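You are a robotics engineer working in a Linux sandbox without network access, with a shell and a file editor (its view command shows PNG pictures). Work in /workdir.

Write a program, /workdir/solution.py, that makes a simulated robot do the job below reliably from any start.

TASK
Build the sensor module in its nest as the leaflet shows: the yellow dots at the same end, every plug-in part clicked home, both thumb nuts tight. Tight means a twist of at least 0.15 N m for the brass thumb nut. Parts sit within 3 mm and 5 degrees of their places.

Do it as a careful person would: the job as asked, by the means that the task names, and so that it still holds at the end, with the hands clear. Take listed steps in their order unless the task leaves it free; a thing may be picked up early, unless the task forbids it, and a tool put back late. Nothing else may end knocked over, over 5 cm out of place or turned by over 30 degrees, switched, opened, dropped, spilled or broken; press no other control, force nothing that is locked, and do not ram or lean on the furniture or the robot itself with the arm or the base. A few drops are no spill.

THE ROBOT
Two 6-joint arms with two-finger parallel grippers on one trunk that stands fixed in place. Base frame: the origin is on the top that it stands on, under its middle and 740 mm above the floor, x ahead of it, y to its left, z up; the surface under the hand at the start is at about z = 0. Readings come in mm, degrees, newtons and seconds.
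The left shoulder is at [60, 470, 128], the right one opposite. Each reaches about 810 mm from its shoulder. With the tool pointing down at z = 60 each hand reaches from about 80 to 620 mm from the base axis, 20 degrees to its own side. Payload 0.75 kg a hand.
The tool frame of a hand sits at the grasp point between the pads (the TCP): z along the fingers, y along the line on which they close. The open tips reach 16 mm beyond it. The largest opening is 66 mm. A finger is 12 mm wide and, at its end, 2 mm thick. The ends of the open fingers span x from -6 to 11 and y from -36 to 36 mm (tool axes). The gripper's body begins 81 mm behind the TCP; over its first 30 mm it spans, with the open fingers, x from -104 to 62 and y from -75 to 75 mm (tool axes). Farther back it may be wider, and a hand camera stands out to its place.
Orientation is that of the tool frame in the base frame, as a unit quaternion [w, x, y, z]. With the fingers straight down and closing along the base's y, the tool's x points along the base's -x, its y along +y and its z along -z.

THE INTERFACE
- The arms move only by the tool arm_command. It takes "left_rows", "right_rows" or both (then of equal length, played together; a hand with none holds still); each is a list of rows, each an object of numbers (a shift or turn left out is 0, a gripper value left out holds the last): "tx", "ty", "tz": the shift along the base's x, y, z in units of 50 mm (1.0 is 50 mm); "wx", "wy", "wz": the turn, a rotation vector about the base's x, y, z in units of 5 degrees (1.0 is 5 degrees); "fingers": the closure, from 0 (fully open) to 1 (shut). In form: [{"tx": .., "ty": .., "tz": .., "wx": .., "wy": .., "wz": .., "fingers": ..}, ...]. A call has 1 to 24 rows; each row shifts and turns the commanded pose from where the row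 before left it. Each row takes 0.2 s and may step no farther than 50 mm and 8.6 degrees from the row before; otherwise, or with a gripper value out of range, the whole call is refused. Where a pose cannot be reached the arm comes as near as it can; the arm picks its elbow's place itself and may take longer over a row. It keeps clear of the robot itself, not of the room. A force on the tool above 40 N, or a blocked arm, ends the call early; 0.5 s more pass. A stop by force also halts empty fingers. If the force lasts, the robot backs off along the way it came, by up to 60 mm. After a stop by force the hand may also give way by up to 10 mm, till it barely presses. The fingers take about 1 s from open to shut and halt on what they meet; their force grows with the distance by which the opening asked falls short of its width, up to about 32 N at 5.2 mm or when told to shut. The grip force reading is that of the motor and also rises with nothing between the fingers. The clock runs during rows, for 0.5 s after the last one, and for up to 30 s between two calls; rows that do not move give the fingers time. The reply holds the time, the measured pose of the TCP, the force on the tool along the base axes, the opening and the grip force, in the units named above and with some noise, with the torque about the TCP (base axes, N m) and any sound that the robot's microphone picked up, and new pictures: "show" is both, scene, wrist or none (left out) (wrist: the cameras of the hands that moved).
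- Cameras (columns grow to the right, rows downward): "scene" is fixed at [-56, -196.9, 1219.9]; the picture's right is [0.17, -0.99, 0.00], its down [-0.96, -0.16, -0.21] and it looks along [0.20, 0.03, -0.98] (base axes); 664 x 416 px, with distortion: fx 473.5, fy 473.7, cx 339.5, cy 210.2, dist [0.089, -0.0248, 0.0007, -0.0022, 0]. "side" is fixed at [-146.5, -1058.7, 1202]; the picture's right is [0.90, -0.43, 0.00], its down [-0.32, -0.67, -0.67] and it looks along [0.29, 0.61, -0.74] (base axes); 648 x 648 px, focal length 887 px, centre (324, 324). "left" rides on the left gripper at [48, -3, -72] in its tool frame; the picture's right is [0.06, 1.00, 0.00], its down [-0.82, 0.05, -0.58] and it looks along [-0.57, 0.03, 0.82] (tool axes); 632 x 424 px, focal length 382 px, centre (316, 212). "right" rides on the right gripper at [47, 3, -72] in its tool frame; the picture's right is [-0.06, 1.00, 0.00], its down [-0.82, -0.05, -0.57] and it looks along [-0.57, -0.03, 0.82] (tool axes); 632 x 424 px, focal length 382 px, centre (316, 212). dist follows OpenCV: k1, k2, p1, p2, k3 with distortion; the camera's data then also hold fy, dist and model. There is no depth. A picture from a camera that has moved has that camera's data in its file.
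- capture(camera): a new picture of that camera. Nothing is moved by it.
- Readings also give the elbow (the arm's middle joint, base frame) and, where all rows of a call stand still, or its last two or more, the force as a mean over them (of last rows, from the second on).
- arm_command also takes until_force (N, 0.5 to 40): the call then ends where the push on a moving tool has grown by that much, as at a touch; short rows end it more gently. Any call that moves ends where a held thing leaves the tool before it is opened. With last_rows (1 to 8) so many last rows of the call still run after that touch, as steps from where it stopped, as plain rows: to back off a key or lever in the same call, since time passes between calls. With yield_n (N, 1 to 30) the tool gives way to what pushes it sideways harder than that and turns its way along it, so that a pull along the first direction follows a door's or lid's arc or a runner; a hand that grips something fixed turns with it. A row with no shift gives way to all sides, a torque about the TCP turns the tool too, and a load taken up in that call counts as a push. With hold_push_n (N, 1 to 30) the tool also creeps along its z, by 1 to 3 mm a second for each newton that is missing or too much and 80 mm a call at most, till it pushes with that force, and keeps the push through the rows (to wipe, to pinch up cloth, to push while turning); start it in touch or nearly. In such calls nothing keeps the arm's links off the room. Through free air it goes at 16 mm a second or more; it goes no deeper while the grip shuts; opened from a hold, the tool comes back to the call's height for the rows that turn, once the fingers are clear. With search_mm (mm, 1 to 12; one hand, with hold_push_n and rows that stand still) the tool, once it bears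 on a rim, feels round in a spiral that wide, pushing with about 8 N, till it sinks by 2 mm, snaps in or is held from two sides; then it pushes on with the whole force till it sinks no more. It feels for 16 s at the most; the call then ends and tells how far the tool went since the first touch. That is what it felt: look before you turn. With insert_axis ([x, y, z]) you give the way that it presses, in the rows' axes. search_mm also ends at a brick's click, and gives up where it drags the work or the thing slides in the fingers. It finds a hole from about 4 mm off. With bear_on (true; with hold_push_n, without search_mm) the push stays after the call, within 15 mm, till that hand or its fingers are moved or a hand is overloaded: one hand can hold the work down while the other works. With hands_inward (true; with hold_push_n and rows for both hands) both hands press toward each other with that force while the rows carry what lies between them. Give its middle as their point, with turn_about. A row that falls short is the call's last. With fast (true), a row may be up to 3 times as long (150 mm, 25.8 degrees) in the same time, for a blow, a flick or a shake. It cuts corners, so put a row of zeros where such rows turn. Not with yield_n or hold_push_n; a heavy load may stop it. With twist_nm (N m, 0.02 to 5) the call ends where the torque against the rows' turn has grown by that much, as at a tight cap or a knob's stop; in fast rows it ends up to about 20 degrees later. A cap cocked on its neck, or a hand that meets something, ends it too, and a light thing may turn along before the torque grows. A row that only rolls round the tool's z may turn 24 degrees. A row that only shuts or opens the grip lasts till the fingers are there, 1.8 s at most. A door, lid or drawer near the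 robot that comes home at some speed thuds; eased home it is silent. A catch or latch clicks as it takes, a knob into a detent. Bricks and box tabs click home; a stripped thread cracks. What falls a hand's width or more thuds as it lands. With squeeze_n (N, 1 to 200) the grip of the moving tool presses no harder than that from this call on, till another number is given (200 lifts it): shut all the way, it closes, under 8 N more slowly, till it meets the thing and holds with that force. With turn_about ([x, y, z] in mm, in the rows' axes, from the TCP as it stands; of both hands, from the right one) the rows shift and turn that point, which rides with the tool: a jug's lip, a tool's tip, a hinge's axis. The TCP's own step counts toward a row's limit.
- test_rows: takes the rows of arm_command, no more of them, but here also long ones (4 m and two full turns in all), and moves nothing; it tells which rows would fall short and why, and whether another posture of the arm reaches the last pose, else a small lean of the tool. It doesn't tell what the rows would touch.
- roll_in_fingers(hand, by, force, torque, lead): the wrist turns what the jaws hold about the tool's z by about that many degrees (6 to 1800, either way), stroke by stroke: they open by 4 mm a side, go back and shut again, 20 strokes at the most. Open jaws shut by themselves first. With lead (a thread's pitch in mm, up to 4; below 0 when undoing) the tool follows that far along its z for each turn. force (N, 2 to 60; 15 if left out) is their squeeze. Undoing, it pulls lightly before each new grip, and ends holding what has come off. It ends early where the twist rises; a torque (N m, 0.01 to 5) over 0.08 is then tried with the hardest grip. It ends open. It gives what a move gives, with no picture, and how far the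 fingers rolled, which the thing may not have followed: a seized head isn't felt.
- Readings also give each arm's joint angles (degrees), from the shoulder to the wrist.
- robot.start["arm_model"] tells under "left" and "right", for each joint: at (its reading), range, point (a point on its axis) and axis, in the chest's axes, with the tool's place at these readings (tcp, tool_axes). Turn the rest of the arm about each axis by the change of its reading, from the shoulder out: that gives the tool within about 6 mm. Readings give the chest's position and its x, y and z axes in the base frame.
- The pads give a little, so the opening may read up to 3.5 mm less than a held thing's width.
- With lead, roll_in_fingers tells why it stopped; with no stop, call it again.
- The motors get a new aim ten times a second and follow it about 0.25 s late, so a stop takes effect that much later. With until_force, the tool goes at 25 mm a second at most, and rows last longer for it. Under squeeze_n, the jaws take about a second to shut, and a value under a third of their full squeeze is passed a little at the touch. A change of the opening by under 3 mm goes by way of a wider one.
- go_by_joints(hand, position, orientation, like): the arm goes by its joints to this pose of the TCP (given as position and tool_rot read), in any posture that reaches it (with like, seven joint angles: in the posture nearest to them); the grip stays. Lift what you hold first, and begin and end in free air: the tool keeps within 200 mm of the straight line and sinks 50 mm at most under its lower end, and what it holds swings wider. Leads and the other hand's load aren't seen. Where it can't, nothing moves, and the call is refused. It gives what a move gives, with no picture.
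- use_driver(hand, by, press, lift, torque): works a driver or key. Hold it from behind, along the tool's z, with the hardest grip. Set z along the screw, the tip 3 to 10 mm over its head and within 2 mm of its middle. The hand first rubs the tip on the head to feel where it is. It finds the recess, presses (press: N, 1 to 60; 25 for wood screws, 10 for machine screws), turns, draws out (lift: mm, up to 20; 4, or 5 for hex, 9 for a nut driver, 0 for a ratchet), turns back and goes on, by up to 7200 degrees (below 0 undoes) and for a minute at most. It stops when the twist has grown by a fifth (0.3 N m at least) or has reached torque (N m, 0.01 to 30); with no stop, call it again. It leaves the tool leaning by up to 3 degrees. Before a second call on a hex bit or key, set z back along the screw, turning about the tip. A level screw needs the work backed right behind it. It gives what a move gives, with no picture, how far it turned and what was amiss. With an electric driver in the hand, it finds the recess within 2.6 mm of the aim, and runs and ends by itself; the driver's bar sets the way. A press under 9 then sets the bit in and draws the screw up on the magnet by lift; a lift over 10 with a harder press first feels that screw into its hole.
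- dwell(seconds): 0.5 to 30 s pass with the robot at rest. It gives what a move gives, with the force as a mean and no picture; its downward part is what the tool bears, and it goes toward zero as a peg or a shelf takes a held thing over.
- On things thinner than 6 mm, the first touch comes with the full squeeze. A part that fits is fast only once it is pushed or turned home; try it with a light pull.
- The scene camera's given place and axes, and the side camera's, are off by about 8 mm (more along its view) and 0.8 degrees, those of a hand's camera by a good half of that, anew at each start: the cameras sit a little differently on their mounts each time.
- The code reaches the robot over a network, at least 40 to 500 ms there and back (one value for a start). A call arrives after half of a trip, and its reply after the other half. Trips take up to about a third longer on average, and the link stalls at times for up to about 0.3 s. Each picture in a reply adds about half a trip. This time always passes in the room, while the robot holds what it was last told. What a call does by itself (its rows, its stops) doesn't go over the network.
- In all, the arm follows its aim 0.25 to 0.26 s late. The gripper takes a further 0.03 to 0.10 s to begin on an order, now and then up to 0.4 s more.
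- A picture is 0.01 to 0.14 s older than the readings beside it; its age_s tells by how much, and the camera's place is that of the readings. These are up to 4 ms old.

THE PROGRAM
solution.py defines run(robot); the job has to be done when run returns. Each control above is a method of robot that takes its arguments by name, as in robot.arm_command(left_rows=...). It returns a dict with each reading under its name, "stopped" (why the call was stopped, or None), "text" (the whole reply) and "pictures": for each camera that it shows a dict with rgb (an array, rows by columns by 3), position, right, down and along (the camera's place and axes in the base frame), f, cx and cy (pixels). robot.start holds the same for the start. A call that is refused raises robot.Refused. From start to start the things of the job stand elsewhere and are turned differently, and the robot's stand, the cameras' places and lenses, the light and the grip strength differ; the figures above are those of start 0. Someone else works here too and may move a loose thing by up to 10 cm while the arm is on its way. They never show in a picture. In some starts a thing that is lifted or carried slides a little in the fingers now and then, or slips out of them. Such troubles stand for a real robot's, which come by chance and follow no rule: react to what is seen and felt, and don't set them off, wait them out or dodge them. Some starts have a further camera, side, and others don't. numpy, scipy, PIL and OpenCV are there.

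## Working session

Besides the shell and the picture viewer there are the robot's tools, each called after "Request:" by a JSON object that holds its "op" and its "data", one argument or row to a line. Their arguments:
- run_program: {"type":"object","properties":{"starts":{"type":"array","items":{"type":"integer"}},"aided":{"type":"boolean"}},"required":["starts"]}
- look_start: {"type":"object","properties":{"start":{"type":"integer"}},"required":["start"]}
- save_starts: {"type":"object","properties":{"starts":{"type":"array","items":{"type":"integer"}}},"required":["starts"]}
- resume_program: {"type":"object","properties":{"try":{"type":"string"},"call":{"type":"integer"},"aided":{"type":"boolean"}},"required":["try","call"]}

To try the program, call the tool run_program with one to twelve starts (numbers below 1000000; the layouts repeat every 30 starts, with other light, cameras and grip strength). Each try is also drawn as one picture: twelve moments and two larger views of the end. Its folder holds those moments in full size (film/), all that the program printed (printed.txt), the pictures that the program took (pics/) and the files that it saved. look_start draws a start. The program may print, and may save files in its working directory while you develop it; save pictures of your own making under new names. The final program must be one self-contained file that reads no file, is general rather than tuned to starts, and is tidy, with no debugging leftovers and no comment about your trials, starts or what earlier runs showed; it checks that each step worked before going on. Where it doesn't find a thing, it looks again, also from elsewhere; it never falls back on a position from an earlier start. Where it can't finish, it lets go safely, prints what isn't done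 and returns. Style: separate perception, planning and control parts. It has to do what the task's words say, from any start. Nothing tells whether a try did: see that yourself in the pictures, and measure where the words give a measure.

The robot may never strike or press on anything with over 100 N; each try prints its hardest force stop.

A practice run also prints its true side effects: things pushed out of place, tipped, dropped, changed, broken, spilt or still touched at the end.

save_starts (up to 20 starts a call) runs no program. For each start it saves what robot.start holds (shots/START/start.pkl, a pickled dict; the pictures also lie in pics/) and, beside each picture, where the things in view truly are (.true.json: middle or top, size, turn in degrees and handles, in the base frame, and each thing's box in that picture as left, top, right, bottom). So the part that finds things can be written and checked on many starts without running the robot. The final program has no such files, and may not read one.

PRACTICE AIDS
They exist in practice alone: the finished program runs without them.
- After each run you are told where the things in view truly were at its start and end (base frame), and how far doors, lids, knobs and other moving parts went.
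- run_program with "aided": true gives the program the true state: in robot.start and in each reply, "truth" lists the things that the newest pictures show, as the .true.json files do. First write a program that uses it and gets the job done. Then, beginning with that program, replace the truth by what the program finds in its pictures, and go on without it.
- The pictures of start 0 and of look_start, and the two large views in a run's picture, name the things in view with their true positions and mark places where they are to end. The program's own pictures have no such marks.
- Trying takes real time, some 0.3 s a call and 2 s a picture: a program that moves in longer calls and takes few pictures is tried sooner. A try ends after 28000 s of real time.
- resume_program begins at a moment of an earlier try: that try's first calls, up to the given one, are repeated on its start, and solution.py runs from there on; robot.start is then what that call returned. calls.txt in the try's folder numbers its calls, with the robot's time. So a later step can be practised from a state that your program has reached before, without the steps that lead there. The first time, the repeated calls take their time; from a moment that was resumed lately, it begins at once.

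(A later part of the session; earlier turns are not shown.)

```bash
cd /workdir && ls && cat mk.sh && cat dev/cfg.py && wc -l src/*.py
```

```text
bak
dev
mk.sh
mont.py
pics
runs
shots
solution.py
src
start0
truth.py
#!/bin/bash
cd /workdir; python3 - "$@" <<'P'
import sys,glob
parts=[open(f).read().rstrip('\n') for f in sorted(glob.glob('src/*.py'))+sys.argv[1:]]
open('solution.py','w').write('\n\n\n'.join(parts)+'\n')
compile(open('solution.py').read(),'s','exec')
P
RESUME={}
STEPS=lambda s,S:s
LIMIT=7
TILT={4:8}
   100 src/a_geometry.py
   122 src/b1_solid.py
   145 src/b2_models.py
   215 src/c1_fit.py
    97 src/c2_hand.py
   113 src/c3_layout.py
    38 src/c4_calibration.py
   142 src/c5_parts.py
    62 src/c5b_held.py
    65 src/c6_bench.py
    83 src/d1_kinematics.py
   145 src/d2_clearance.py
   227 src/d3_grasps.py
   162 src/e1_arm.py
   182 src/f1_look.py
   123 src/f2_handle.py
   169 src/f3_fit.py
    91 src/g_job.py
  2281 total
```

```bash
cd /workdir && cat src/d1_kinematics.py src/d2_clearance.py src/d3_grasps.py
```

```text
# =============================================================================
# Planning: the arm's kinematics
# =============================================================================

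JOINTS = [0, 1, 3, 4, 5, 6]


class Kinematics:
    """One arm as its motors read it: waist, shoulder, elbow and a roll-pitch-roll wrist."""

    RESERVE = np.array([[2, -2], [2, -2], [22, -2], [2, -2], [8, -2], [2, -2]])

    def __init__(self, start, side):
        model = start["arm_model"][side]
        points = np.array(model["point"])[JOINTS]
        at = np.array(model["at"])[JOINTS]
        way = float(np.sign(model["axis"][0][2]))
        self.signs = np.array([way, 1, 1, way, 1, way])
        self.shoulder = points[1] + np.round(start["chest position"])
        upper = points[2] - points[1]
        self.upper = norm(upper)
        self.crank = float(np.degrees(np.arcsin(
            upper @ turn(Z * way * at[0])[:, 0] / self.upper))) - at[1]
        self.fore = norm(points[4] - points[2])
        self.hand = norm(np.array(model["tcp"]) - points[4])
        self.limits = np.array(model["range"])[JOINTS] + [1.0, -1.0]
        self.limits[2] = 11.0, 148.0
        self.limits[4, 0] = 6.0

    def chain(self, joints):
        """The elbow's and the wrist's place, the joints' axes and the tool's pose."""
        q = np.asarray(joints) * self.signs
        waist = turn(Z * q[0])
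        elbow = self.shoulder + self.upper * (waist @ turn(Y * (q[1] + self.crank))[:, 2])
        fore = waist @ turn(Y * (q[1] + q[2]))
        wrist = elbow + self.fore * fore[:, 2]
        rolled = fore @ turn(Z * q[3])
        rotation = rolled @ turn(Y * q[4]) @ turn(Z * q[5])
        axes = np.array([Z, waist[:, 1], waist[:, 1], fore[:, 2], rolled[:, 1], rotation[:, 2]])
        tool = pose(wrist + self.hand * rotation[:, 2], rotation)
        return elbow, wrist, axes * self.signs[:, None], tool

    def forward(self, joints):
        return self.chain(joints)[3]

    def jacobian(self, joints):
        """The tool's shift (mm) and turn (degrees) for a degree at each joint."""
        elbow, wrist, axes, tool = self.chain(joints)
        levers = tool[:3, 3] - np.array([self.shoulder, self.shoulder, elbow, wrist, wrist, wrist])
        return np.vstack([np.radians(np.cross(axes, levers)).T, axes.T])

    def solve(self, tool, reserve=1.0):
        """The elbow-up joint angles for a pose, or None; plans keep a reserve to the joints' limits."""
        wrist = tool[:3, 3] - self.hand * tool[:3, 2] - self.shoulder
        cosine = (wrist @ wrist - self.upper ** 2 - self.fore ** 2) / (2 * self.upper * self.fore)
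        if abs(cosine) > 1:
            return None
        bend = np.arccos(cosine)
        lean = np.arctan2(np.hypot(wrist[0], wrist[1]), wrist[2]) - np.arctan2(
            self.fore * np.sin(bend), self.upper + self.fore * cosine)
        waist = heading(wrist)
        rest = (turn(Z * waist) @ turn(Y * np.degrees(lean + bend))).T @ tool[:3, :3]
        joints = self.signs * [
            waist, np.degrees(lean) - self.crank, np.degrees(bend) + self.crank,
            heading(rest[:, 2]), angle_between(rest[:, 2], Z), heading([-rest[2, 0], rest[2, 1]])]
        return joints if self.room(joints, reserve) >= 0 else None

    def room(self, joints, reserve=1.0):
        """How far the nearest joint is from its limit."""
        low, high = (self.limits + reserve * self.RESERVE).T
        return float(min((joints - low).min(), (high - joints).min()))

    def weight(self, joints):
        """The torque (N m) that the links' weight puts on each joint."""
        elbow, wrist, axes, tool = self.chain(joints)
        pivots = np.array([self.shoulder, self.shoulder, elbow, wrist, wrist, wrist])
        links = ((0.3 * self.shoulder + 0.7 * elbow, 7.7, 2), ((elbow + wrist) / 2, 7.2, 4),
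                 (wrist + tool[:3, :3] @ [-5, 0, 75], 7.4, 6))
        torques = np.zeros(6)
        for centre, load, count in links:
            levers = (centre - pivots[:count]) / 1000
            torques[:count] += load * (axes[:count, 1] * levers[:, 0] - axes[:count, 0] * levers[:, 1])
        return torques
# =============================================================================
# Planning: room for the hand
# =============================================================================

def face_points(a, b, c, gap):
    """A grid of points on the parallelogram with the corner a and its neighbours b and c."""
    a, b, c = np.array([a, b, c], float)
    u, v = (np.linspace(0, 1, int(norm(end - a) / gap) + 2) for end in (b, c))
    return (a + u[:, None, None] * (b - a) + v[:, None] * (c - a)).reshape(-1, 3)


PASSING_HEIGHT = 105.0
BODY_POINTS = np.concatenate([
    face_points((-104, -32, -86), (-104, 32, -86), (-30, -32, -84), 15),
    face_points((-104, -32, -110), (-104, 32, -110), (-100, -32, -135), 20),
    face_points((-30, -76, -81), (-30, 76, -81), (36, -76, -81), 20),
    face_points((61, -18, -62), (61, 18, -62), (34, -18, -81), 12),
    face_points((70, -18, -78), (70, 18, -78), (60, -18, -108), 14),
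    face_points((-45, -45, -200), (-45, 45, -200), (45, -45, -200), 45)])


@functools.lru_cache(maxsize=None)
def finger_points(width, opening):
    """Points on the fingers in all places between two openings, in the tool frame."""
    points = []
    for side, back in itertools.product((1, -1), (0, 3, 7, 12, 18, 26, 36, 50, 66)):
        inner, outer = finger_corners(width, side, back), finger_corners(opening, side, back)
        points.append(face_points(inner[0], inner[2], outer[1], 3.5 + back / 6))
    return np.concatenate(points)


class Terrain:
    """How high things stand over each square millimetre, as they are and widened by some margins."""

    MARGINS = (0, 2, 4, 7, 11, 16)
    TALL = 255

    def __init__(self, things, unknown=None):
        heights = np.zeros((AREA_HIGH - AREA_LOW).astype(int), np.uint8)
        hulls = [apply(thing.frame, hull) for thing in things for hull in thing.solid.hulls]
        for hull in sorted(hulls, key=lambda hull: hull[:, 2].max()):
            corners = np.round(4 * (hull[:, :2] - AREA_LOW)[:, ::-1]).astype(np.int32)
            cv2.fillConvexPoly(heights, cv2.convexHull(corners), round(min(hull[:, 2].max(), self.TALL)), shift=2)
        if unknown is not None:
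            heights = np.maximum(heights, cv2.resize(unknown, heights.shape[::-1], interpolation=cv2.INTER_NEAREST))
        layers = [heights]
        for more in np.diff(self.MARGINS):
            layers.append(cv2.dilate(layers[-1], cv2.getStructuringElement(cv2.MORPH_ELLIPSE, (2 * more + 1,) * 2)))
        self.layers = np.array(layers)

    def heights(self, points):
        """The heights under points, one row for each margin."""
        cells = (points[:, :2] - AREA_LOW + 0.5).astype(int).clip(0, np.array(self.layers.shape[1:]) - 1)
        heights = self.layers[:, cells[:, 0], cells[:, 1]].astype(float)
        heights[heights == self.TALL] = np.inf
        return heights

    def margin(self, points):
        """The widest margin by which all the points clear everything; below zero if they don't."""
        clear = int((self.heights(points) <= points[:, 2]).all(1).sum())
        return self.MARGINS[clear - 1] if clear else -1

    def room(self, tool, width, opening):
        """The margin that the hand has at a pose."""
        body = self.margin(apply(tool, BODY_POINTS) - 6 * Z) - 4
        return min(self.margin(apply(tool, finger_points(width, opening))), 2 * body)


def arm_points(kinematics, joints, carried):
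    """Points on the underside of the forearm, the hand and what it carries."""
    elbow, wrist, _, tool = kinematics.chain(joints)
    fingers = finger_points(OPEN, OPEN)[::6]
    return np.vstack([np.linspace(elbow, wrist, 10) - 40 * Z, apply(tool, np.vstack([BODY_POINTS, fingers, carried]))])


def leeway(kinematics, joints, terrain, carried):
    """The margin that the arm and its load have in a posture."""
    load = apply(kinematics.forward(joints), carried) - kinematics.shoulder
    if (np.hypot(load[:, 0], load[:, 1]) < 105).any():
        return -1
    return terrain.margin(arm_points(kinematics, joints, carried) - 10 * Z)


def drawn_back(kinematics, joints, radius, height):
    """A posture with the same waist and roll, but with the hand upright, high and no farther out than `radius`."""
    reach = np.clip(norm((kinematics.forward(joints)[:3, 3] - kinematics.shoulder)[:2]), min(radius, 300), radius)
    posture = kinematics.solve(pose(kinematics.shoulder * [1, 1, 0] + [reach, 0, height], tool_down()))
    posture[[0, 5]] = joints[[0, 5]]
    return posture


def route(kinematics, begin, end, terrain, carried):
    """A path of joint angles between two raised postures that keeps clear of everything."""
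    @functools.lru_cache(maxsize=None)
    def margin(first, last):
        count = int(np.abs(np.subtract(last, first)) @ [0.5, 0.5, 0.5, 0.2, 0.2, 0.2]) + 2
        return min(leeway(kinematics, joints, terrain, carried) for joints in np.linspace(first, last, count + 1)[1:])

    def paths():
        yield [end]
        for radius, height in ((480, 180), (380, 200), (300, 230), (220, 280)):
            first, last = (drawn_back(kinematics, joints, radius, height) for joints in (begin, end))
            yield from ([last, end], [first, end], [first, last, end])
            for roll in (begin[5], end[5], -90.0, 90.0):
                yield [first, np.r_[first[:5], roll], np.r_[last[:5], roll], last, end]

    most = min(leeway(kinematics, joints, terrain, carried) for joints in (begin, end))
    for needed in (min(most, 11), min(most, 2)):
        for path in paths():
            if all(margin(tuple(a), tuple(b)) >= max(needed, 0) for a, b in zip([begin, *path], path)):
                return path
    raise Setback("there is no free way for the hand")


def overhead(kinematics, tool, carried, least=0.0):
    """A posture above a pose: so high that the fingers and their load pass over the module, if that can be reached."""
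    lowest = apply(tool, np.vstack([finger_points(OPEN, OPEN), carried]))[:, 2].min()
    for lift in np.linspace(max(PASSING_HEIGHT - lowest, least), 0, 12):
        joints = kinematics.solve(shifted(tool, Z * lift), reserve=0.3 * (lift > 0))
        if joints is not None:
            return joints
    raise Setback(f"{tool[:3, 3].round()} is out of reach")


def viewpoint(arm, target, distance, terrain, spin=None, azimuth=None, carried=np.zeros((0, 3))):
    """A posture from which the hand's camera looks steeply at a place, or None.

    `spin` is the roll that the wrist should have, `azimuth` the direction in which the camera should look.
    """
    kinematics, options = arm.kinematics, []
    sight = unit([-0.4, 0, 1])
    bearing = heading(target - kinematics.shoulder)
    for roll, lean in itertools.product(range(-150, 180, 30), range(-30, 60, 10)):
        rotation = tool_down(bearing, lean) @ turn(Z * roll)
        tool = pose(target - rotation @ (arm.mount[:3, 3] + distance * sight), rotation)
        slant, joints = angle_between(rotation @ sight, -Z), kinematics.solve(tool)
        if joints is not None and slant < 42:
            cost = (abs(slant - 24) / 10) ** 2 + abs(lean) / 30
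            cost += np.abs(joints - arm.joints)[3:].max() / 60 if spin is None else abs(roll - spin) / 20
            cost += 0 if azimuth is None else abs(wrapped(heading(rotation @ sight) - azimuth)) / 15
            options.append((cost, joints))
    for _, joints in sorted(options, key=lambda option: option[0]):
        if terrain.margin(arm_points(kinematics, joints, carried) - 20 * Z) >= 16:
            return joints
    return None
# =============================================================================
# Planning: grasps, and regrasps by way of the bench
# =============================================================================

NUT_WIDTH = 24.0
FLAT = ("fuse", *CARD_COLOURS)
# for each kind: the axis along which the fingers close, the width there and the point between the pads
GRIPS = {"spacer": [(Y, 12.0, (0, 0, 8.6))], "nut": [(Y, NUT_WIDTH, (0, 0, 12.0))],
         "board": [(Y, 29.0, (-9.5, 0, PCB + 5.9))], "cover": [(Y, 57.2, (0, 0, 42))],
         "plug": [(Y, 28.0, (0, 0, 16)), (X, 13.0, (0, 0, 16))],
         "relay": [(Y, 28.0, (0, 0, 21)), (X, 13.9, (0, 0, 21))],
         "fuse": [(Y, 26.0, (0, 0, 17)), (X, 8.7, (0, 0, 17))],
         **{kind: [(Y, 27.7, (0, 0, 22)), (X, 6.7, (0, 0, 25))] for kind in CARD_COLOURS}}
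ANGLES = np.array([base + more for base in (0, 90, 180, 270) for more in (-48, -30, -20, -10, 0, 10, 20, 30, -42, -36, 36)])
MARGIN_COST = {0: 7.0, 2: 2.5, 4: 1.0, 6: 0.7, 7: 0.4, 11: 0.1, 14: 0.0, 16: 0.0}


@dataclass
class Hold:
    """A way for an arm to hold a part that has a given pose."""
    arm: object
    key: tuple
    tool: np.ndarray
    width: float
    opening: float
    cost: float


@functools.lru_cache(maxsize=None)
def grasps(kind):
    """All poses of the tool in a part's frame, each with its name and the width that it grips."""
    found = []
    for (number, (axis, width, point)), angle in itertools.product(enumerate(GRIPS[kind]), ANGLES):
        along = turn(axis * angle) @ -Z
        rotation = np.stack([np.cross(axis, along), axis, along], 1)
        found.append(((number, angle), pose(point - rotation @ PAD, rotation), width))
    return found


def likenesses(kind, frame):
    """The poses of a part that can't be told from this one."""
    if kind == "board":
        return [frame]
    if kind not in ROUND:
        return [frame, frame @ flat_pose(0, 0, 0, 180)]
    level = frame @ flat_pose(0, 0, 0, heading(frame[2, :2]))
    frames = [level @ flat_pose(0, 0, 0, yaw) for yaw in range(0, 360, 20 if abs(frame[2, 2]) > 0.9 else 180)]
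    if kind == "spacer":
        frames += [other @ pose(Z * SPACER_HEIGHT, turn(Y * 180)) for other in frames]
    return frames


def nearest_likeness(kind, goal, frame):
    """Of the poses that look like the goal, the one turned most like the frame."""
    best = max(likenesses(kind, goal), key=lambda other: np.sum(other[:3, :3] * frame[:3, :3]))
    return best @ flat_pose(0, 0, 0, heading(frame[:3, 0] @ best[:3, :3])) if kind in ROUND else best


def pinched(kind, grasp):
    """A part's pose in the tool frame after the closing fingers have centred it."""
    across = grasp[1, :3]
    face = across * [1, 1, 0] if kind in ROUND else across * (np.abs(across) == np.abs(across).max())
    point = np.array(GRIPS[kind][0][2], float)
    return pose(apply(grasp, point) * [1, 0, 1], grasp[:3, :3] @ swing(face, across)) @ pose(-point)


def rising(tool):
    """The direction nearest to the vertical in which the open fingers can leave a part."""
    return unit(Z - tool[:3, 1] * tool[2, 1])


def assess(arm, tool, width, terrain):
    """The best opening for a grasp and how awkward that grasp is, or None if it can't be made."""
    postures = []
    for height in (0, 32):
        postures.append(arm.kinematics.solve(shifted(tool, rising(tool) * height)))
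        if postures[-1] is None:
            return None
    options = []
    for spare, doubt in ((14, 0.0), (7, 0.8)):
        opening = min(width + spare, OPEN)
        room = terrain.room(tool, width, opening)
        if room >= 0:
            options.append((MARGIN_COST[room] + doubt, opening))
        if room >= 7:
            break
    if not options:
        return None
    cost, opening = min(options)
    strain = max(1 - min(map(arm.kinematics.room, postures)) / 12, 0) + max(48 - postures[0][2], 0) / 15
    return opening, cost + 2 * strain + (angle_between(tool[:3, 2], -Z) / 25) ** 2


def poor_sight(arm, tool, thing):
    """How badly the hand's camera sees a part's seat: at a slant, or, for a nut, with its back to the module."""
    sight = -tool[:3, :3] @ arm.mount[:3, 3]
    turned_away = thing.kind == "nut" and (1 + unit(sight[:2]) @ thing.frame[:2, 0])
    return max(angle_between(sight, -Z) - 55, 0) / 3 + turned_away


def settled(tool, width, terrain):
    """A grasp raised just so far that the fingertips stay off what the part rests on."""
    tips = apply(tool, finger_points(width, width + 7))
    tips = tips[tips[:, 2] < tips[:, 2].min() + 6]
    return shifted(tool, Z * max((terrain.heights(tips)[0] + 1.0 - tips[:, 2]).max(), 0))


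def holds(arms, thing, terrain, seated=False):
    """The best hold of each arm for each grasp of a part; when seated, only grasps that can put it in."""
    most_tilt = 32 if seated and thing.kind not in FLAT else 51
    best = {}
    for frame in likenesses(thing.kind, thing.frame):
        for name, grasp, width in grasps(thing.kind):
            tool = frame @ grasp
            if -tool[2, 2] < np.cos(np.radians(most_tilt)) or abs(tool[2, 1]) > 0.7 or (seated and name[0] > 0):
                continue
            raised = settled(tool, width, terrain)
            lift = raised[2, 3] - tool[2, 3]
            if lift > (1.0 if seated else 5.0):
                continue
            for arm in arms:
                verdict, key = assess(arm, raised, width, terrain), (arm.side, *name)
                if verdict:
                    cost = verdict[1] + 0.1 * lift + (poor_sight(arm, tool, thing) if seated else 0)
                    if key not in best or cost < best[key].cost:
                        best[key] = Hold(arm, key, raised, width, verdict[0], cost)
    return best


def screwing_pose(arms, nut, outward):
    """An arm and the upright pose of its tool from which it can turn a seated nut both ways."""
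    options = []
    for arm, yaw in itertools.product(arms, (0, 180)):
        tool = pose(nut * [1, 1, 0] + Z * (NUT_SEAT + 24.5), turn(Z * (heading(outward) + yaw)) @ turn(X * 180))
        joints = arm.kinematics.solve(tool)
        if joints is not None and abs(joints[5]) < 135:
            options.append((yaw / 180 + 2 * max(1 - arm.kinematics.room(joints) / 12, 0) + 0.5 * arms.index(arm), arm, tool))
    if not options:
        raise Setback("no hand can turn the nut")
    return min(options, key=lambda option: option[0])[1:]


def link(takes, gives):
    """The cheapest pair of holds with the same grasp: cost, hold to take and hold to give."""
    pairs = [(takes[key].cost + gives[key].cost, takes[key], gives[key]) for key in takes if key in gives]
    return min(pairs, key=lambda pair: pair[0], default=(np.inf, None, None))


@dataclass
class Move:
    """One carry of a part: how it is taken, how it is let go, and its pose then."""
    take: Hold
    give: Hold
    goal: np.ndarray
    final: bool


def plan_move(arms, kind, takes, seat, terrain, spots, straight=True):
    """The next carry on a part's way to its seat: straight there, or to the bench for a better grasp."""
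    seats = holds(arms, Thing(kind, seat), terrain, seated=True)
    cost, take, give = link(takes, seats) if straight else (np.inf, None, None)
    plans = [(cost, Move(take, give, seat, True))]
    stages = []
    turns = [entry for entry in resting_turns(kind) if entry[2] < 3]
    for level, rests in enumerate((turns[:1], turns[1:]) if kind not in LARGE else (turns[:1],)):
        if min(plan[0] for plan in plans) < 5 + 14 * level + 4 * (kind == "fuse"):
            break
        for (rotation, period, _), spot in itertools.product(rests, spots):
            for yaw in range(0, 360 if kind == "board" else period, 30):
                frame = resting(kind, turn(Z * yaw) @ rotation, *spot, 0.0)
                if terrain.heights(spanned(Thing(kind, frame)))[3].max() == 0:
                    gives = holds(arms, Thing(kind, frame), terrain)
                    stages.append((link(gives, seats)[0] + 4, gives, frame))
        useful = sorted(stages, key=lambda stage: stage[0])[:30]
        for rest, gives, frame in stages:
            rest = min([rest] + [link(gives, onward)[0] + 4 + later for later, onward, _ in useful])
            cost, take, give = link(takes, gives)
            plans.append((cost + (rest if straight else min(rest, 50)), Move(take, give, frame, False)))
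    cost, move = min(plans, key=lambda plan: plan[0])
    if not np.isfinite(cost):
        raise Setback(f"no grasp brings the {kind} to its place")
    return move


def spanned(thing):
    """Points all over a thing's underside."""
    low, high = thing.solid.low, thing.solid.high
    return np.vstack([thing.corners, apply(thing.frame, face_points(low, [high[0], *low[1:]], [low[0], high[1], low[2]], 8))])


def free_spots(bench, terrain, count=4):
    """Bare places on the bench, with the most room around them, that lie apart from each other."""
    step = int(Mosaic.CELL)
    bare = ndimage.binary_closing(bench.bare, np.ones((3, 3))) & (terrain.layers[0, ::step, ::step] == 0)
    room = ndimage.distance_transform_edt(bare) * step
    places = np.stack(np.indices(room.shape), -1) * step + AREA_LOW
    reaches = np.array([np.linalg.norm(places - shoulder[:2], axis=2) for shoulder in bench.shoulders])
    room[(reaches.min(0) < 250) | (reaches.min(0) > 540) | (places[..., 0] < 60) | (places[..., 0] > 480)] = 0
    spots = []
    for number in range(count):
        liking = np.minimum(room, 70) - 0.02 * np.abs(reaches.min(0) - 380)
        liking -= 0.5 * (reaches.max(0) - 560).clip(0) if number < 2 else 0.1 * (reaches[0] - 480).clip(0)
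        cell = np.unravel_index(np.where(room > 28, liking, -np.inf).argmax(), room.shape)
        if room[cell] > 28:
            spots.append(places[cell])
            room[np.linalg.norm(places - places[cell], axis=2) < 110] = 0
    return spots


@dataclass
class Seat:
    """Where a part belongs: its pose on the thing that takes it, and how far above that they first meet."""
    kind: str
    on: str
    frame: np.ndarray
    entry: float


def leaflet_steps():
    """The seats in the leaflet's order; of two like parts, the one that is harder to get at comes first."""
    sockets = {kind: [Seat(kind, "board", pose((x, 0, SOCKET_TOP - NOSE)), NOSE) for other, x, *_ in SOCKETS if other == kind]
               for kind, *_ in SOCKETS}
    return [*(Seat("spacer", "housing", pose((x, y, HOUSING_TOP)), POST_TOP - HOUSING_TOP) for x, y in POSTS),
            Seat("board", "housing", pose(Z * (HOUSING_TOP + SPACER_HEIGHT)), POST_TOP - HOUSING_TOP - SPACER_HEIGHT),
            *(sockets[kind][0] for kind in (*CARD_COLOURS, "relay")), *sockets["fuse"][::-1], *sockets["plug"],
            Seat("cover", "housing", pose(Z * HOUSING_TOP), STUD_TOP - HOUSING_TOP),
            *(Seat("nut", "module", flat_pose(x, 0, THREAD_TOP, 180 * (x < 0)), STUD_TOP - THREAD_TOP) for x in STUDS)]
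```

```bash
cd /workdir && cat src/e1_arm.py src/f1_look.py
```

```text
# =============================================================================
# Control: one arm
# =============================================================================

ROW_KEYS, ROW_UNITS = ("tx", "ty", "tz", "wx", "wy", "wz"), np.array([50.0, 50, 50, 5, 5, 5])
STILL = {"tx": 0.0}


def fingers_row(opening):
    return {"fingers": 1 - min(opening, OPEN) / OPEN}


def rotation_of(quaternion):
    return Rotation.from_quat(np.roll(quaternion, -1)).as_matrix()


class Arm:
    """Moves an arm by its true joint angles, making up for its sag and its joints' friction."""

    SAG = np.array([0, -0.16, -0.095, -0.8, -0.8, 0])
    SAG_BASE = np.array([0, -0.27, 0, 0, 0, 0])
    FRICTION = np.array([0.15, 0.3, 0.35, 0.13, 0.18, 0.15])
    FRICTION_UNDER_LOAD = np.array([0, 0.11, 0, 0, 0, 0])
    STIFFNESS = np.array([0.75, 4.6, 4.0, 0.18, 0.65, 0.18])

    def __init__(self, robot, side):
        self.robot, self.side = robot, side
        self.kinematics = Kinematics(robot.start, side)
        self.offsets, self.bias = np.zeros(6), np.zeros(6)
        self.command, self.gain, self.heard = None, np.ones(3, np.float32), ""
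        self.take(robot.start)
        self.given_mount = self.mount = inverse(self.read_pose()) @ camera_frame(self.reply["pictures"][side])

    def take(self, reply):
        """Keeps a reply's readings; the tool's place is read more finely than the joints are."""
        self.reply, self.width = reply, reply[self.side + "_width"]
        joints = np.array(reply[self.side + "_joint angles"])[JOINTS]
        levers = self.kinematics.jacobian(joints)[:3]
        miss = reply[self.side + "_position"] - self.kinematics.forward(joints)[:3, 3]
        self.reading = joints + levers.T @ np.linalg.solve(levers @ levers.T + 3 * np.eye(3), miss)

    def read_pose(self):
        return pose(self.reply[self.side + "_position"], rotation_of(self.reply[self.side + "_tool_rot"]))

    @property
    def joints(self):
        return self.reading + self.offsets

    @property
    def tool(self):
        return self.kinematics.forward(self.joints)

    def solve(self, tool):
        joints = self.kinematics.solve(tool, reserve=0.0)
        if joints is None:
            raise Setback(f"the {self.side} arm can't reach {tool[:3, 3].round()}")
        return joints

    def shot(self):
        """The newest picture of the hand's camera."""
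        if self.side not in (self.reply.get("pictures") or {}):
            self.play([STILL], look=True)
        return Shot(self, self.reply["pictures"][self.side], self.reading, self.width)

    def anchor(self):
        """Gives the arm a commanded pose that is known here; the hand must be in free air."""
        command = self.aim(self.joints, 0)
        target = self.kinematics.forward(command)
        orientation = np.roll(Rotation.from_matrix(target[:3, :3]).as_quat(), 1)
        self.take(self.robot.go_by_joints(hand=self.side, position=target[:3, 3].tolist(),
                                          orientation=orientation.tolist(), like=self.reply[self.side + "_joint angles"]))
        self.command, self.bias = command, np.zeros(6)

    def aim(self, joints, ways, force=None):
        """The command that brings the joints there, moving the given ways and exerting a force."""
        weight = self.kinematics.weight(joints)
        command = joints - self.offsets + self.bias + self.SAG_BASE + self.SAG * weight
        if force is not None:
            torques = np.degrees(self.kinematics.jacobian(joints)[:3].T @ force) / 1000
            command = command + torques / self.STIFFNESS
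        return command + ways * (self.FRICTION + self.FRICTION_UNDER_LOAD * np.abs(weight))

    def rows_to(self, commands, stride):
        rows, last = [], self.command
        for command in commands:
            for count in itertools.count(1):
                frames = [self.kinematics.forward(joints) for joints in np.linspace(last, command, count + 1)]
                steps = [difference(after, before) for before, after in zip(frames, frames[1:])]
                if all(norm(step[:3]) <= stride and norm(step[3:]) <= 8.4 for step in steps):
                    break
            rows += [dict(zip(ROW_KEYS, (step / ROW_UNITS).tolist())) for step in steps]
            last = command
        return rows

    def play(self, rows, look=False, **options):
        """Plays rows and notes what is heard meanwhile."""
        for first in range(0, len(rows), 24):
            show = "wrist" if look and first + 24 >= len(rows) else "none"
            self.take(self.robot.arm_command(**{self.side + "_rows": rows[first:first + 24]}, show=show, **options))
            self.heard += "".join(line for line in self.reply["text"].splitlines() if line.startswith("heard"))
            if self.reply["stopped"] or "out of reach" in self.reply["text"]:
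                self.command = None
                raise Setback(f"the {self.side} arm stopped: {self.reply['stopped'] or 'out of reach'}")

    def send(self, commands, opening=None, stride=48.0, rest=0, **options):
        rows = self.rows_to(commands, stride) + [STILL] * rest
        if opening is not None:
            rows[0] = {**rows[0], **fingers_row(opening)}
        self.command = commands[-1]
        self.play(rows, **options)

    def travel(self, path, **options):
        """Follows a path of joint angles."""
        self.bias = np.zeros(6)
        ways = np.sign(np.diff([self.joints, *path], axis=0))
        self.send([self.aim(joints, way) for joints, way in zip(path, ways)], **options)

    def step(self, target, force=None, free=True, **options):
        """A short, exact move: joints that are there already get their command midway in their friction."""
        joints = self.solve(target)
        ways = np.sign(joints - self.joints) * (np.abs(joints - self.joints) > 0.03)
        middle = (self.joints + joints) / 2
        self.send([self.aim(middle, ways, force), self.aim(joints, ways, force)], **options)
        self.bias += 0.5 * free * np.abs(ways) * (joints - self.joints).clip(-0.5, 0.5)

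    def trace(self, stations, **options):
        """Leads the tool through poses, a row for each, pressing down with the force given for each."""
        path = [self.joints] + [self.solve(tool) for tool, _ in stations]
        ways, commands = np.zeros(6), []
        for before, joints, (_, force) in zip(path, path[1:], stations):
            ways = np.where(np.abs(joints - before) > 0.03, np.sign(joints - before), ways)
            commands.append(self.aim(joints, ways, -Z * force))
        self.send(commands, **options)

    def roll_rows(self, angle, stride=23.5):
        """Rows that turn the hand about its own axis and nothing else."""
        count = int(abs(angle) / stride) + 1
        axis = self.kinematics.forward(self.reading if self.command is None else self.command)[:3, 2]
        if self.command is not None:
            self.command = self.command + np.r_[np.zeros(5), angle * self.kinematics.signs[5]]
        return [dict(zip(ROW_KEYS[3:], (axis * angle / count / ROW_UNITS[3:]).tolist()))] * count

    def rewind_rows(self, tool, angle):
        """Rows that centre the hand on a pose anew and roll it to an angle from there."""
        joints = self.solve(tool)
        command = self.aim(joints, 0.5 * np.sign(joints - self.joints))
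        roll, command[5] = (command[5] - self.command[5]) * self.kinematics.signs[5], self.command[5]
        rows, self.command = self.rows_to([command], 48.0), command
        return rows + self.roll_rows(roll + angle)

    def wring(self, angle, torque):
        """Turns the hand slowly about its own axis; tells whether the torque against it grew by so much."""
        try:
            self.play(self.roll_rows(angle, 6.0), twist_nm=torque)
        except Setback:
            if "torque grew" not in self.reply["text"]:
                raise
            return True
        return False

    def grip(self, opening, **options):
        self.play([fingers_row(opening)], **options)
# =============================================================================
# Control: moving over the bench and looking at it
# =============================================================================

NOTHING = np.zeros((0, 3))
# the camera's distance from the waist, its bearing (outward is positive), its height and the tool's lean
PARKED = (210, 25, 380, -10)
SWEEP = ((150, 40, 380, -16), (250, 22, 385, -12), (250, -8, 385, -12), (150, -22, 380, -16),
         (270, -38, 380, -12), (290, -66, 375, -12), (150, -85, 380, -16))


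def stance(arm, radius, bearing, height, lean):
    shoulder = arm.kinematics.shoulder
    bearing *= np.sign(shoulder[1])
    rotation = tool_down(bearing, lean)
    eye = shoulder * [1, 1, 0] + radius * turn(Z * bearing)[:, 0] + height * Z
    return arm.solve(pose(eye - rotation @ arm.given_mount[:3, 3], rotation))


class Mover:
    """Leads one arm at a time over the bench while the other waits out of the way."""

    def __init__(self, robot):
        self.robot = robot
        self.arms = [Arm(robot, side) for side in ("left", "right")]
        self.bench = Bench(self.arms)
        self.active = None

    def terrain(self, *without):
        return Terrain(self.bench.without(*without), self.bench.clutter)

    def use(self, arm):
        """Makes this the working arm."""
        if self.active is not None and self.active is not arm:
            self.fly(self.active, stance(self.active, *PARKED))
        self.active = arm

    def fly(self, arm, joints, then=(), terrain=None, carried=NOTHING, **options):
        """Lifts the hand and takes it by a free way to a raised posture, and on from there."""
        if arm.command is None:
            arm.anchor()
        raised = overhead(arm.kinematics, arm.tool, carried)
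        path = [raised] * 2 if arm.kinematics.forward(raised)[2, 3] > arm.tool[2, 3] + 3 else []
        path += route(arm.kinematics, raised, joints, terrain or self.terrain(), carried)
        arm.travel(path + list(then), **options)

    def hover(self, arm, tool, carried=NOTHING, **options):
        """Brings the hand down to a pose from straight above it."""
        self.use(arm)
        above = overhead(arm.kinematics, tool, carried, 15.0)
        self.fly(arm, above, [above, arm.solve(tool)], carried=carried, **options)

    def look_at(self, target, distance, arms=None, **wishes):
        """A picture of a place by the first of the arms that can look at it, or None."""
        terrain = self.terrain()
        arms = arms or sorted(self.arms, key=lambda arm: norm(target - arm.kinematics.shoulder) - 120 * (arm is self.active))
        for arm in arms:
            joints = viewpoint(arm, np.asarray(target, float), distance, terrain, **wishes)
            if joints is not None:
                self.use(arm)
                self.fly(arm, joints, terrain=terrain, opening=OPEN, rest=1, look=True)
                return arm.shot()
        return None

    def sweep(self, arm, more=0):
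        """Pictures of an arm's side of the bench from high above."""
        shots = []
        self.use(arm)
        self.fly(arm, stance(arm, *PARKED), opening=OPEN)
        for radius, bearing, height, lean in SWEEP:
            arm.travel([stance(arm, radius, bearing + more, height, lean)], rest=1, look=True)
            shots.append(arm.shot())
        return shots

    def survey(self):
        """Gets to know the cameras, the joints' zeros and where everything lies."""
        for arm in self.arms:
            arm.anchor()
            arm.travel([stance(arm, *PARKED)])
        shots = []
        for arm in self.arms:
            shots += self.sweep(arm)
            calibrate_camera(arm, shots[-len(SWEEP):])
        views = [shot.view() for shot in shots]
        fit, view = find_large("nest", views)
        if fit.support < 0.3:
            raise Setback("the nest wasn't found")
        calibration = Calibration(self.arms)
        calibration.add(shots[views.index(view)], fit)
        calibration.solve()
        self.calibrate(calibration, shots)
        views = [shot.view() for shot in shots]
        for kind in ("tray", "board", "cover"):
            self.bench.note_large(kind, views)
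        self.bench.note_ground(views)
        self.bench.note_parts(views)

    def calibrate(self, calibration, shots):
        """Adds views of the nest, with the wrists turned this way and that."""
        def take_in(shot):
            view, nest = shot.view(), Thing("nest", calibration.nest)
            if angle_between(view.eye - nest.middle, Z) < 48 and coverage(view, nest) > 0.5:
                fit = locate(view, nest, reach=90)
                if fit.support > 0.45:
                    calibration.add(shot, fit)
                    calibration.solve()

        for shot in shots:
            take_in(shot)
        for arm in self.arms[::-1]:
            near_end = np.sign((arm.kinematics.shoulder - calibration.nest[:3, 3]) @ calibration.nest[:3, 0])
            for along, distance, spin in ((40, 330, 0), (0, 300, 90), (50, 290, -90)):
                shot = self.look_at(apply(calibration.nest, (near_end * along, 0, 20)), distance, [arm], spin=spin)
                if shot is not None:
                    take_in(shot)
                    shots.append(shot)
        self.bench.fixtures.append(Thing("plate", calibration.nest))
        self.bench.built.append(Thing("housing", calibration.nest))

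    def inspect(self, thing):
        """Looks at a loose thing from near by; returns it as it is found there, or None."""
        shot = self.look_at(thing.middle, 330 if thing.kind in LARGE else 230)
        self.bench.loose.remove(thing)
        if shot is None:
            return None
        view = shot.view()
        if thing.kind in LARGE:
            fit = locate(view, thing, self.bench.things, 40, (8, 8, 5, 4, 4, 5) if thing.kind == "board" else RESTING)
            self.bench.loose += [thing.at(fit.frame)] if fit.support > 0.35 else []
        for tray in self.bench.of_kind("tray"):
            if tray.distance(thing.middle)[0] < 40:
                fit = fit_thing(view, tray, (4, 4, 0.3, 0.1, 0.1, 2), self.bench.things, reaches=(16, 8, 4))
                tray.frame = levelled(fit.frame) if fit.support > 0.3 else tray.frame
        self.bench.note_parts([view])
        same = [other for other in self.bench.of_kind(thing.kind) if norm(other.middle - thing.middle) < 25]
        if not same and thing.kind not in LARGE and not any(other.distance(thing.middle)[0] < 3 for other in self.bench.loose):
            fit = fit_thing(view, thing, LEANING, self.bench.things)
            same = [thing.at(fit.frame)] if fit.support > 0.45 else []
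            self.bench.loose += same
        return min(same, key=lambda other: norm(other.middle - thing.middle), default=None)

    def look_around(self, kind, place):
        """Looks for a thing that has left a place; tells whether one more of its kind is known now."""
        known, views = len(self.bench.of_kind(kind)), []
        for spin in (0, 90, -90):
            shot = self.look_at(place * [1, 1, 0], 390, spin=spin)
            if shot is not None:
                views.append(shot.view())
                if kind in LARGE:
                    self.bench.note_large(kind, views)
                self.bench.note_parts(views[-1:])
            if len(self.bench.of_kind(kind)) > known:
                return True
        return False

    def look_everywhere(self, more):
        """Forgets the loose things and finds them anew."""
        arms = sorted(self.arms, key=lambda arm: arm is not self.active)
        views = [shot.view() for arm in arms for shot in self.sweep(arm, more)]
        self.bench.loose = self.bench.of_kind("tray")
        for kind in ("tray", "board", "cover"):
            if self.bench.built_in(kind) is None:
                self.bench.note_large(kind, views)
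        self.bench.note_parts(views)

    def find(self, kind, awkward=()):
        """A loose thing of a kind, freshly seen from near by; those at awkward places are left for last."""
        def reluctance(thing):
            return thing.doubt + min(thing.seen_from, 1000) / 2000 + sum(norm(thing.middle - place) < 15 for place in awkward)

        for more in (8, -8, None):
            for _ in range(6):
                if not self.bench.of_kind(kind):
                    break
                thing = min(self.bench.of_kind(kind), key=reluctance)
                found = self.inspect(thing)
                if found is not None:
                    return found
                self.look_around(kind, thing.middle)
            if more is not None:
                self.look_everywhere(more)
        raise LookupError(f"no {kind} is to be seen")
```

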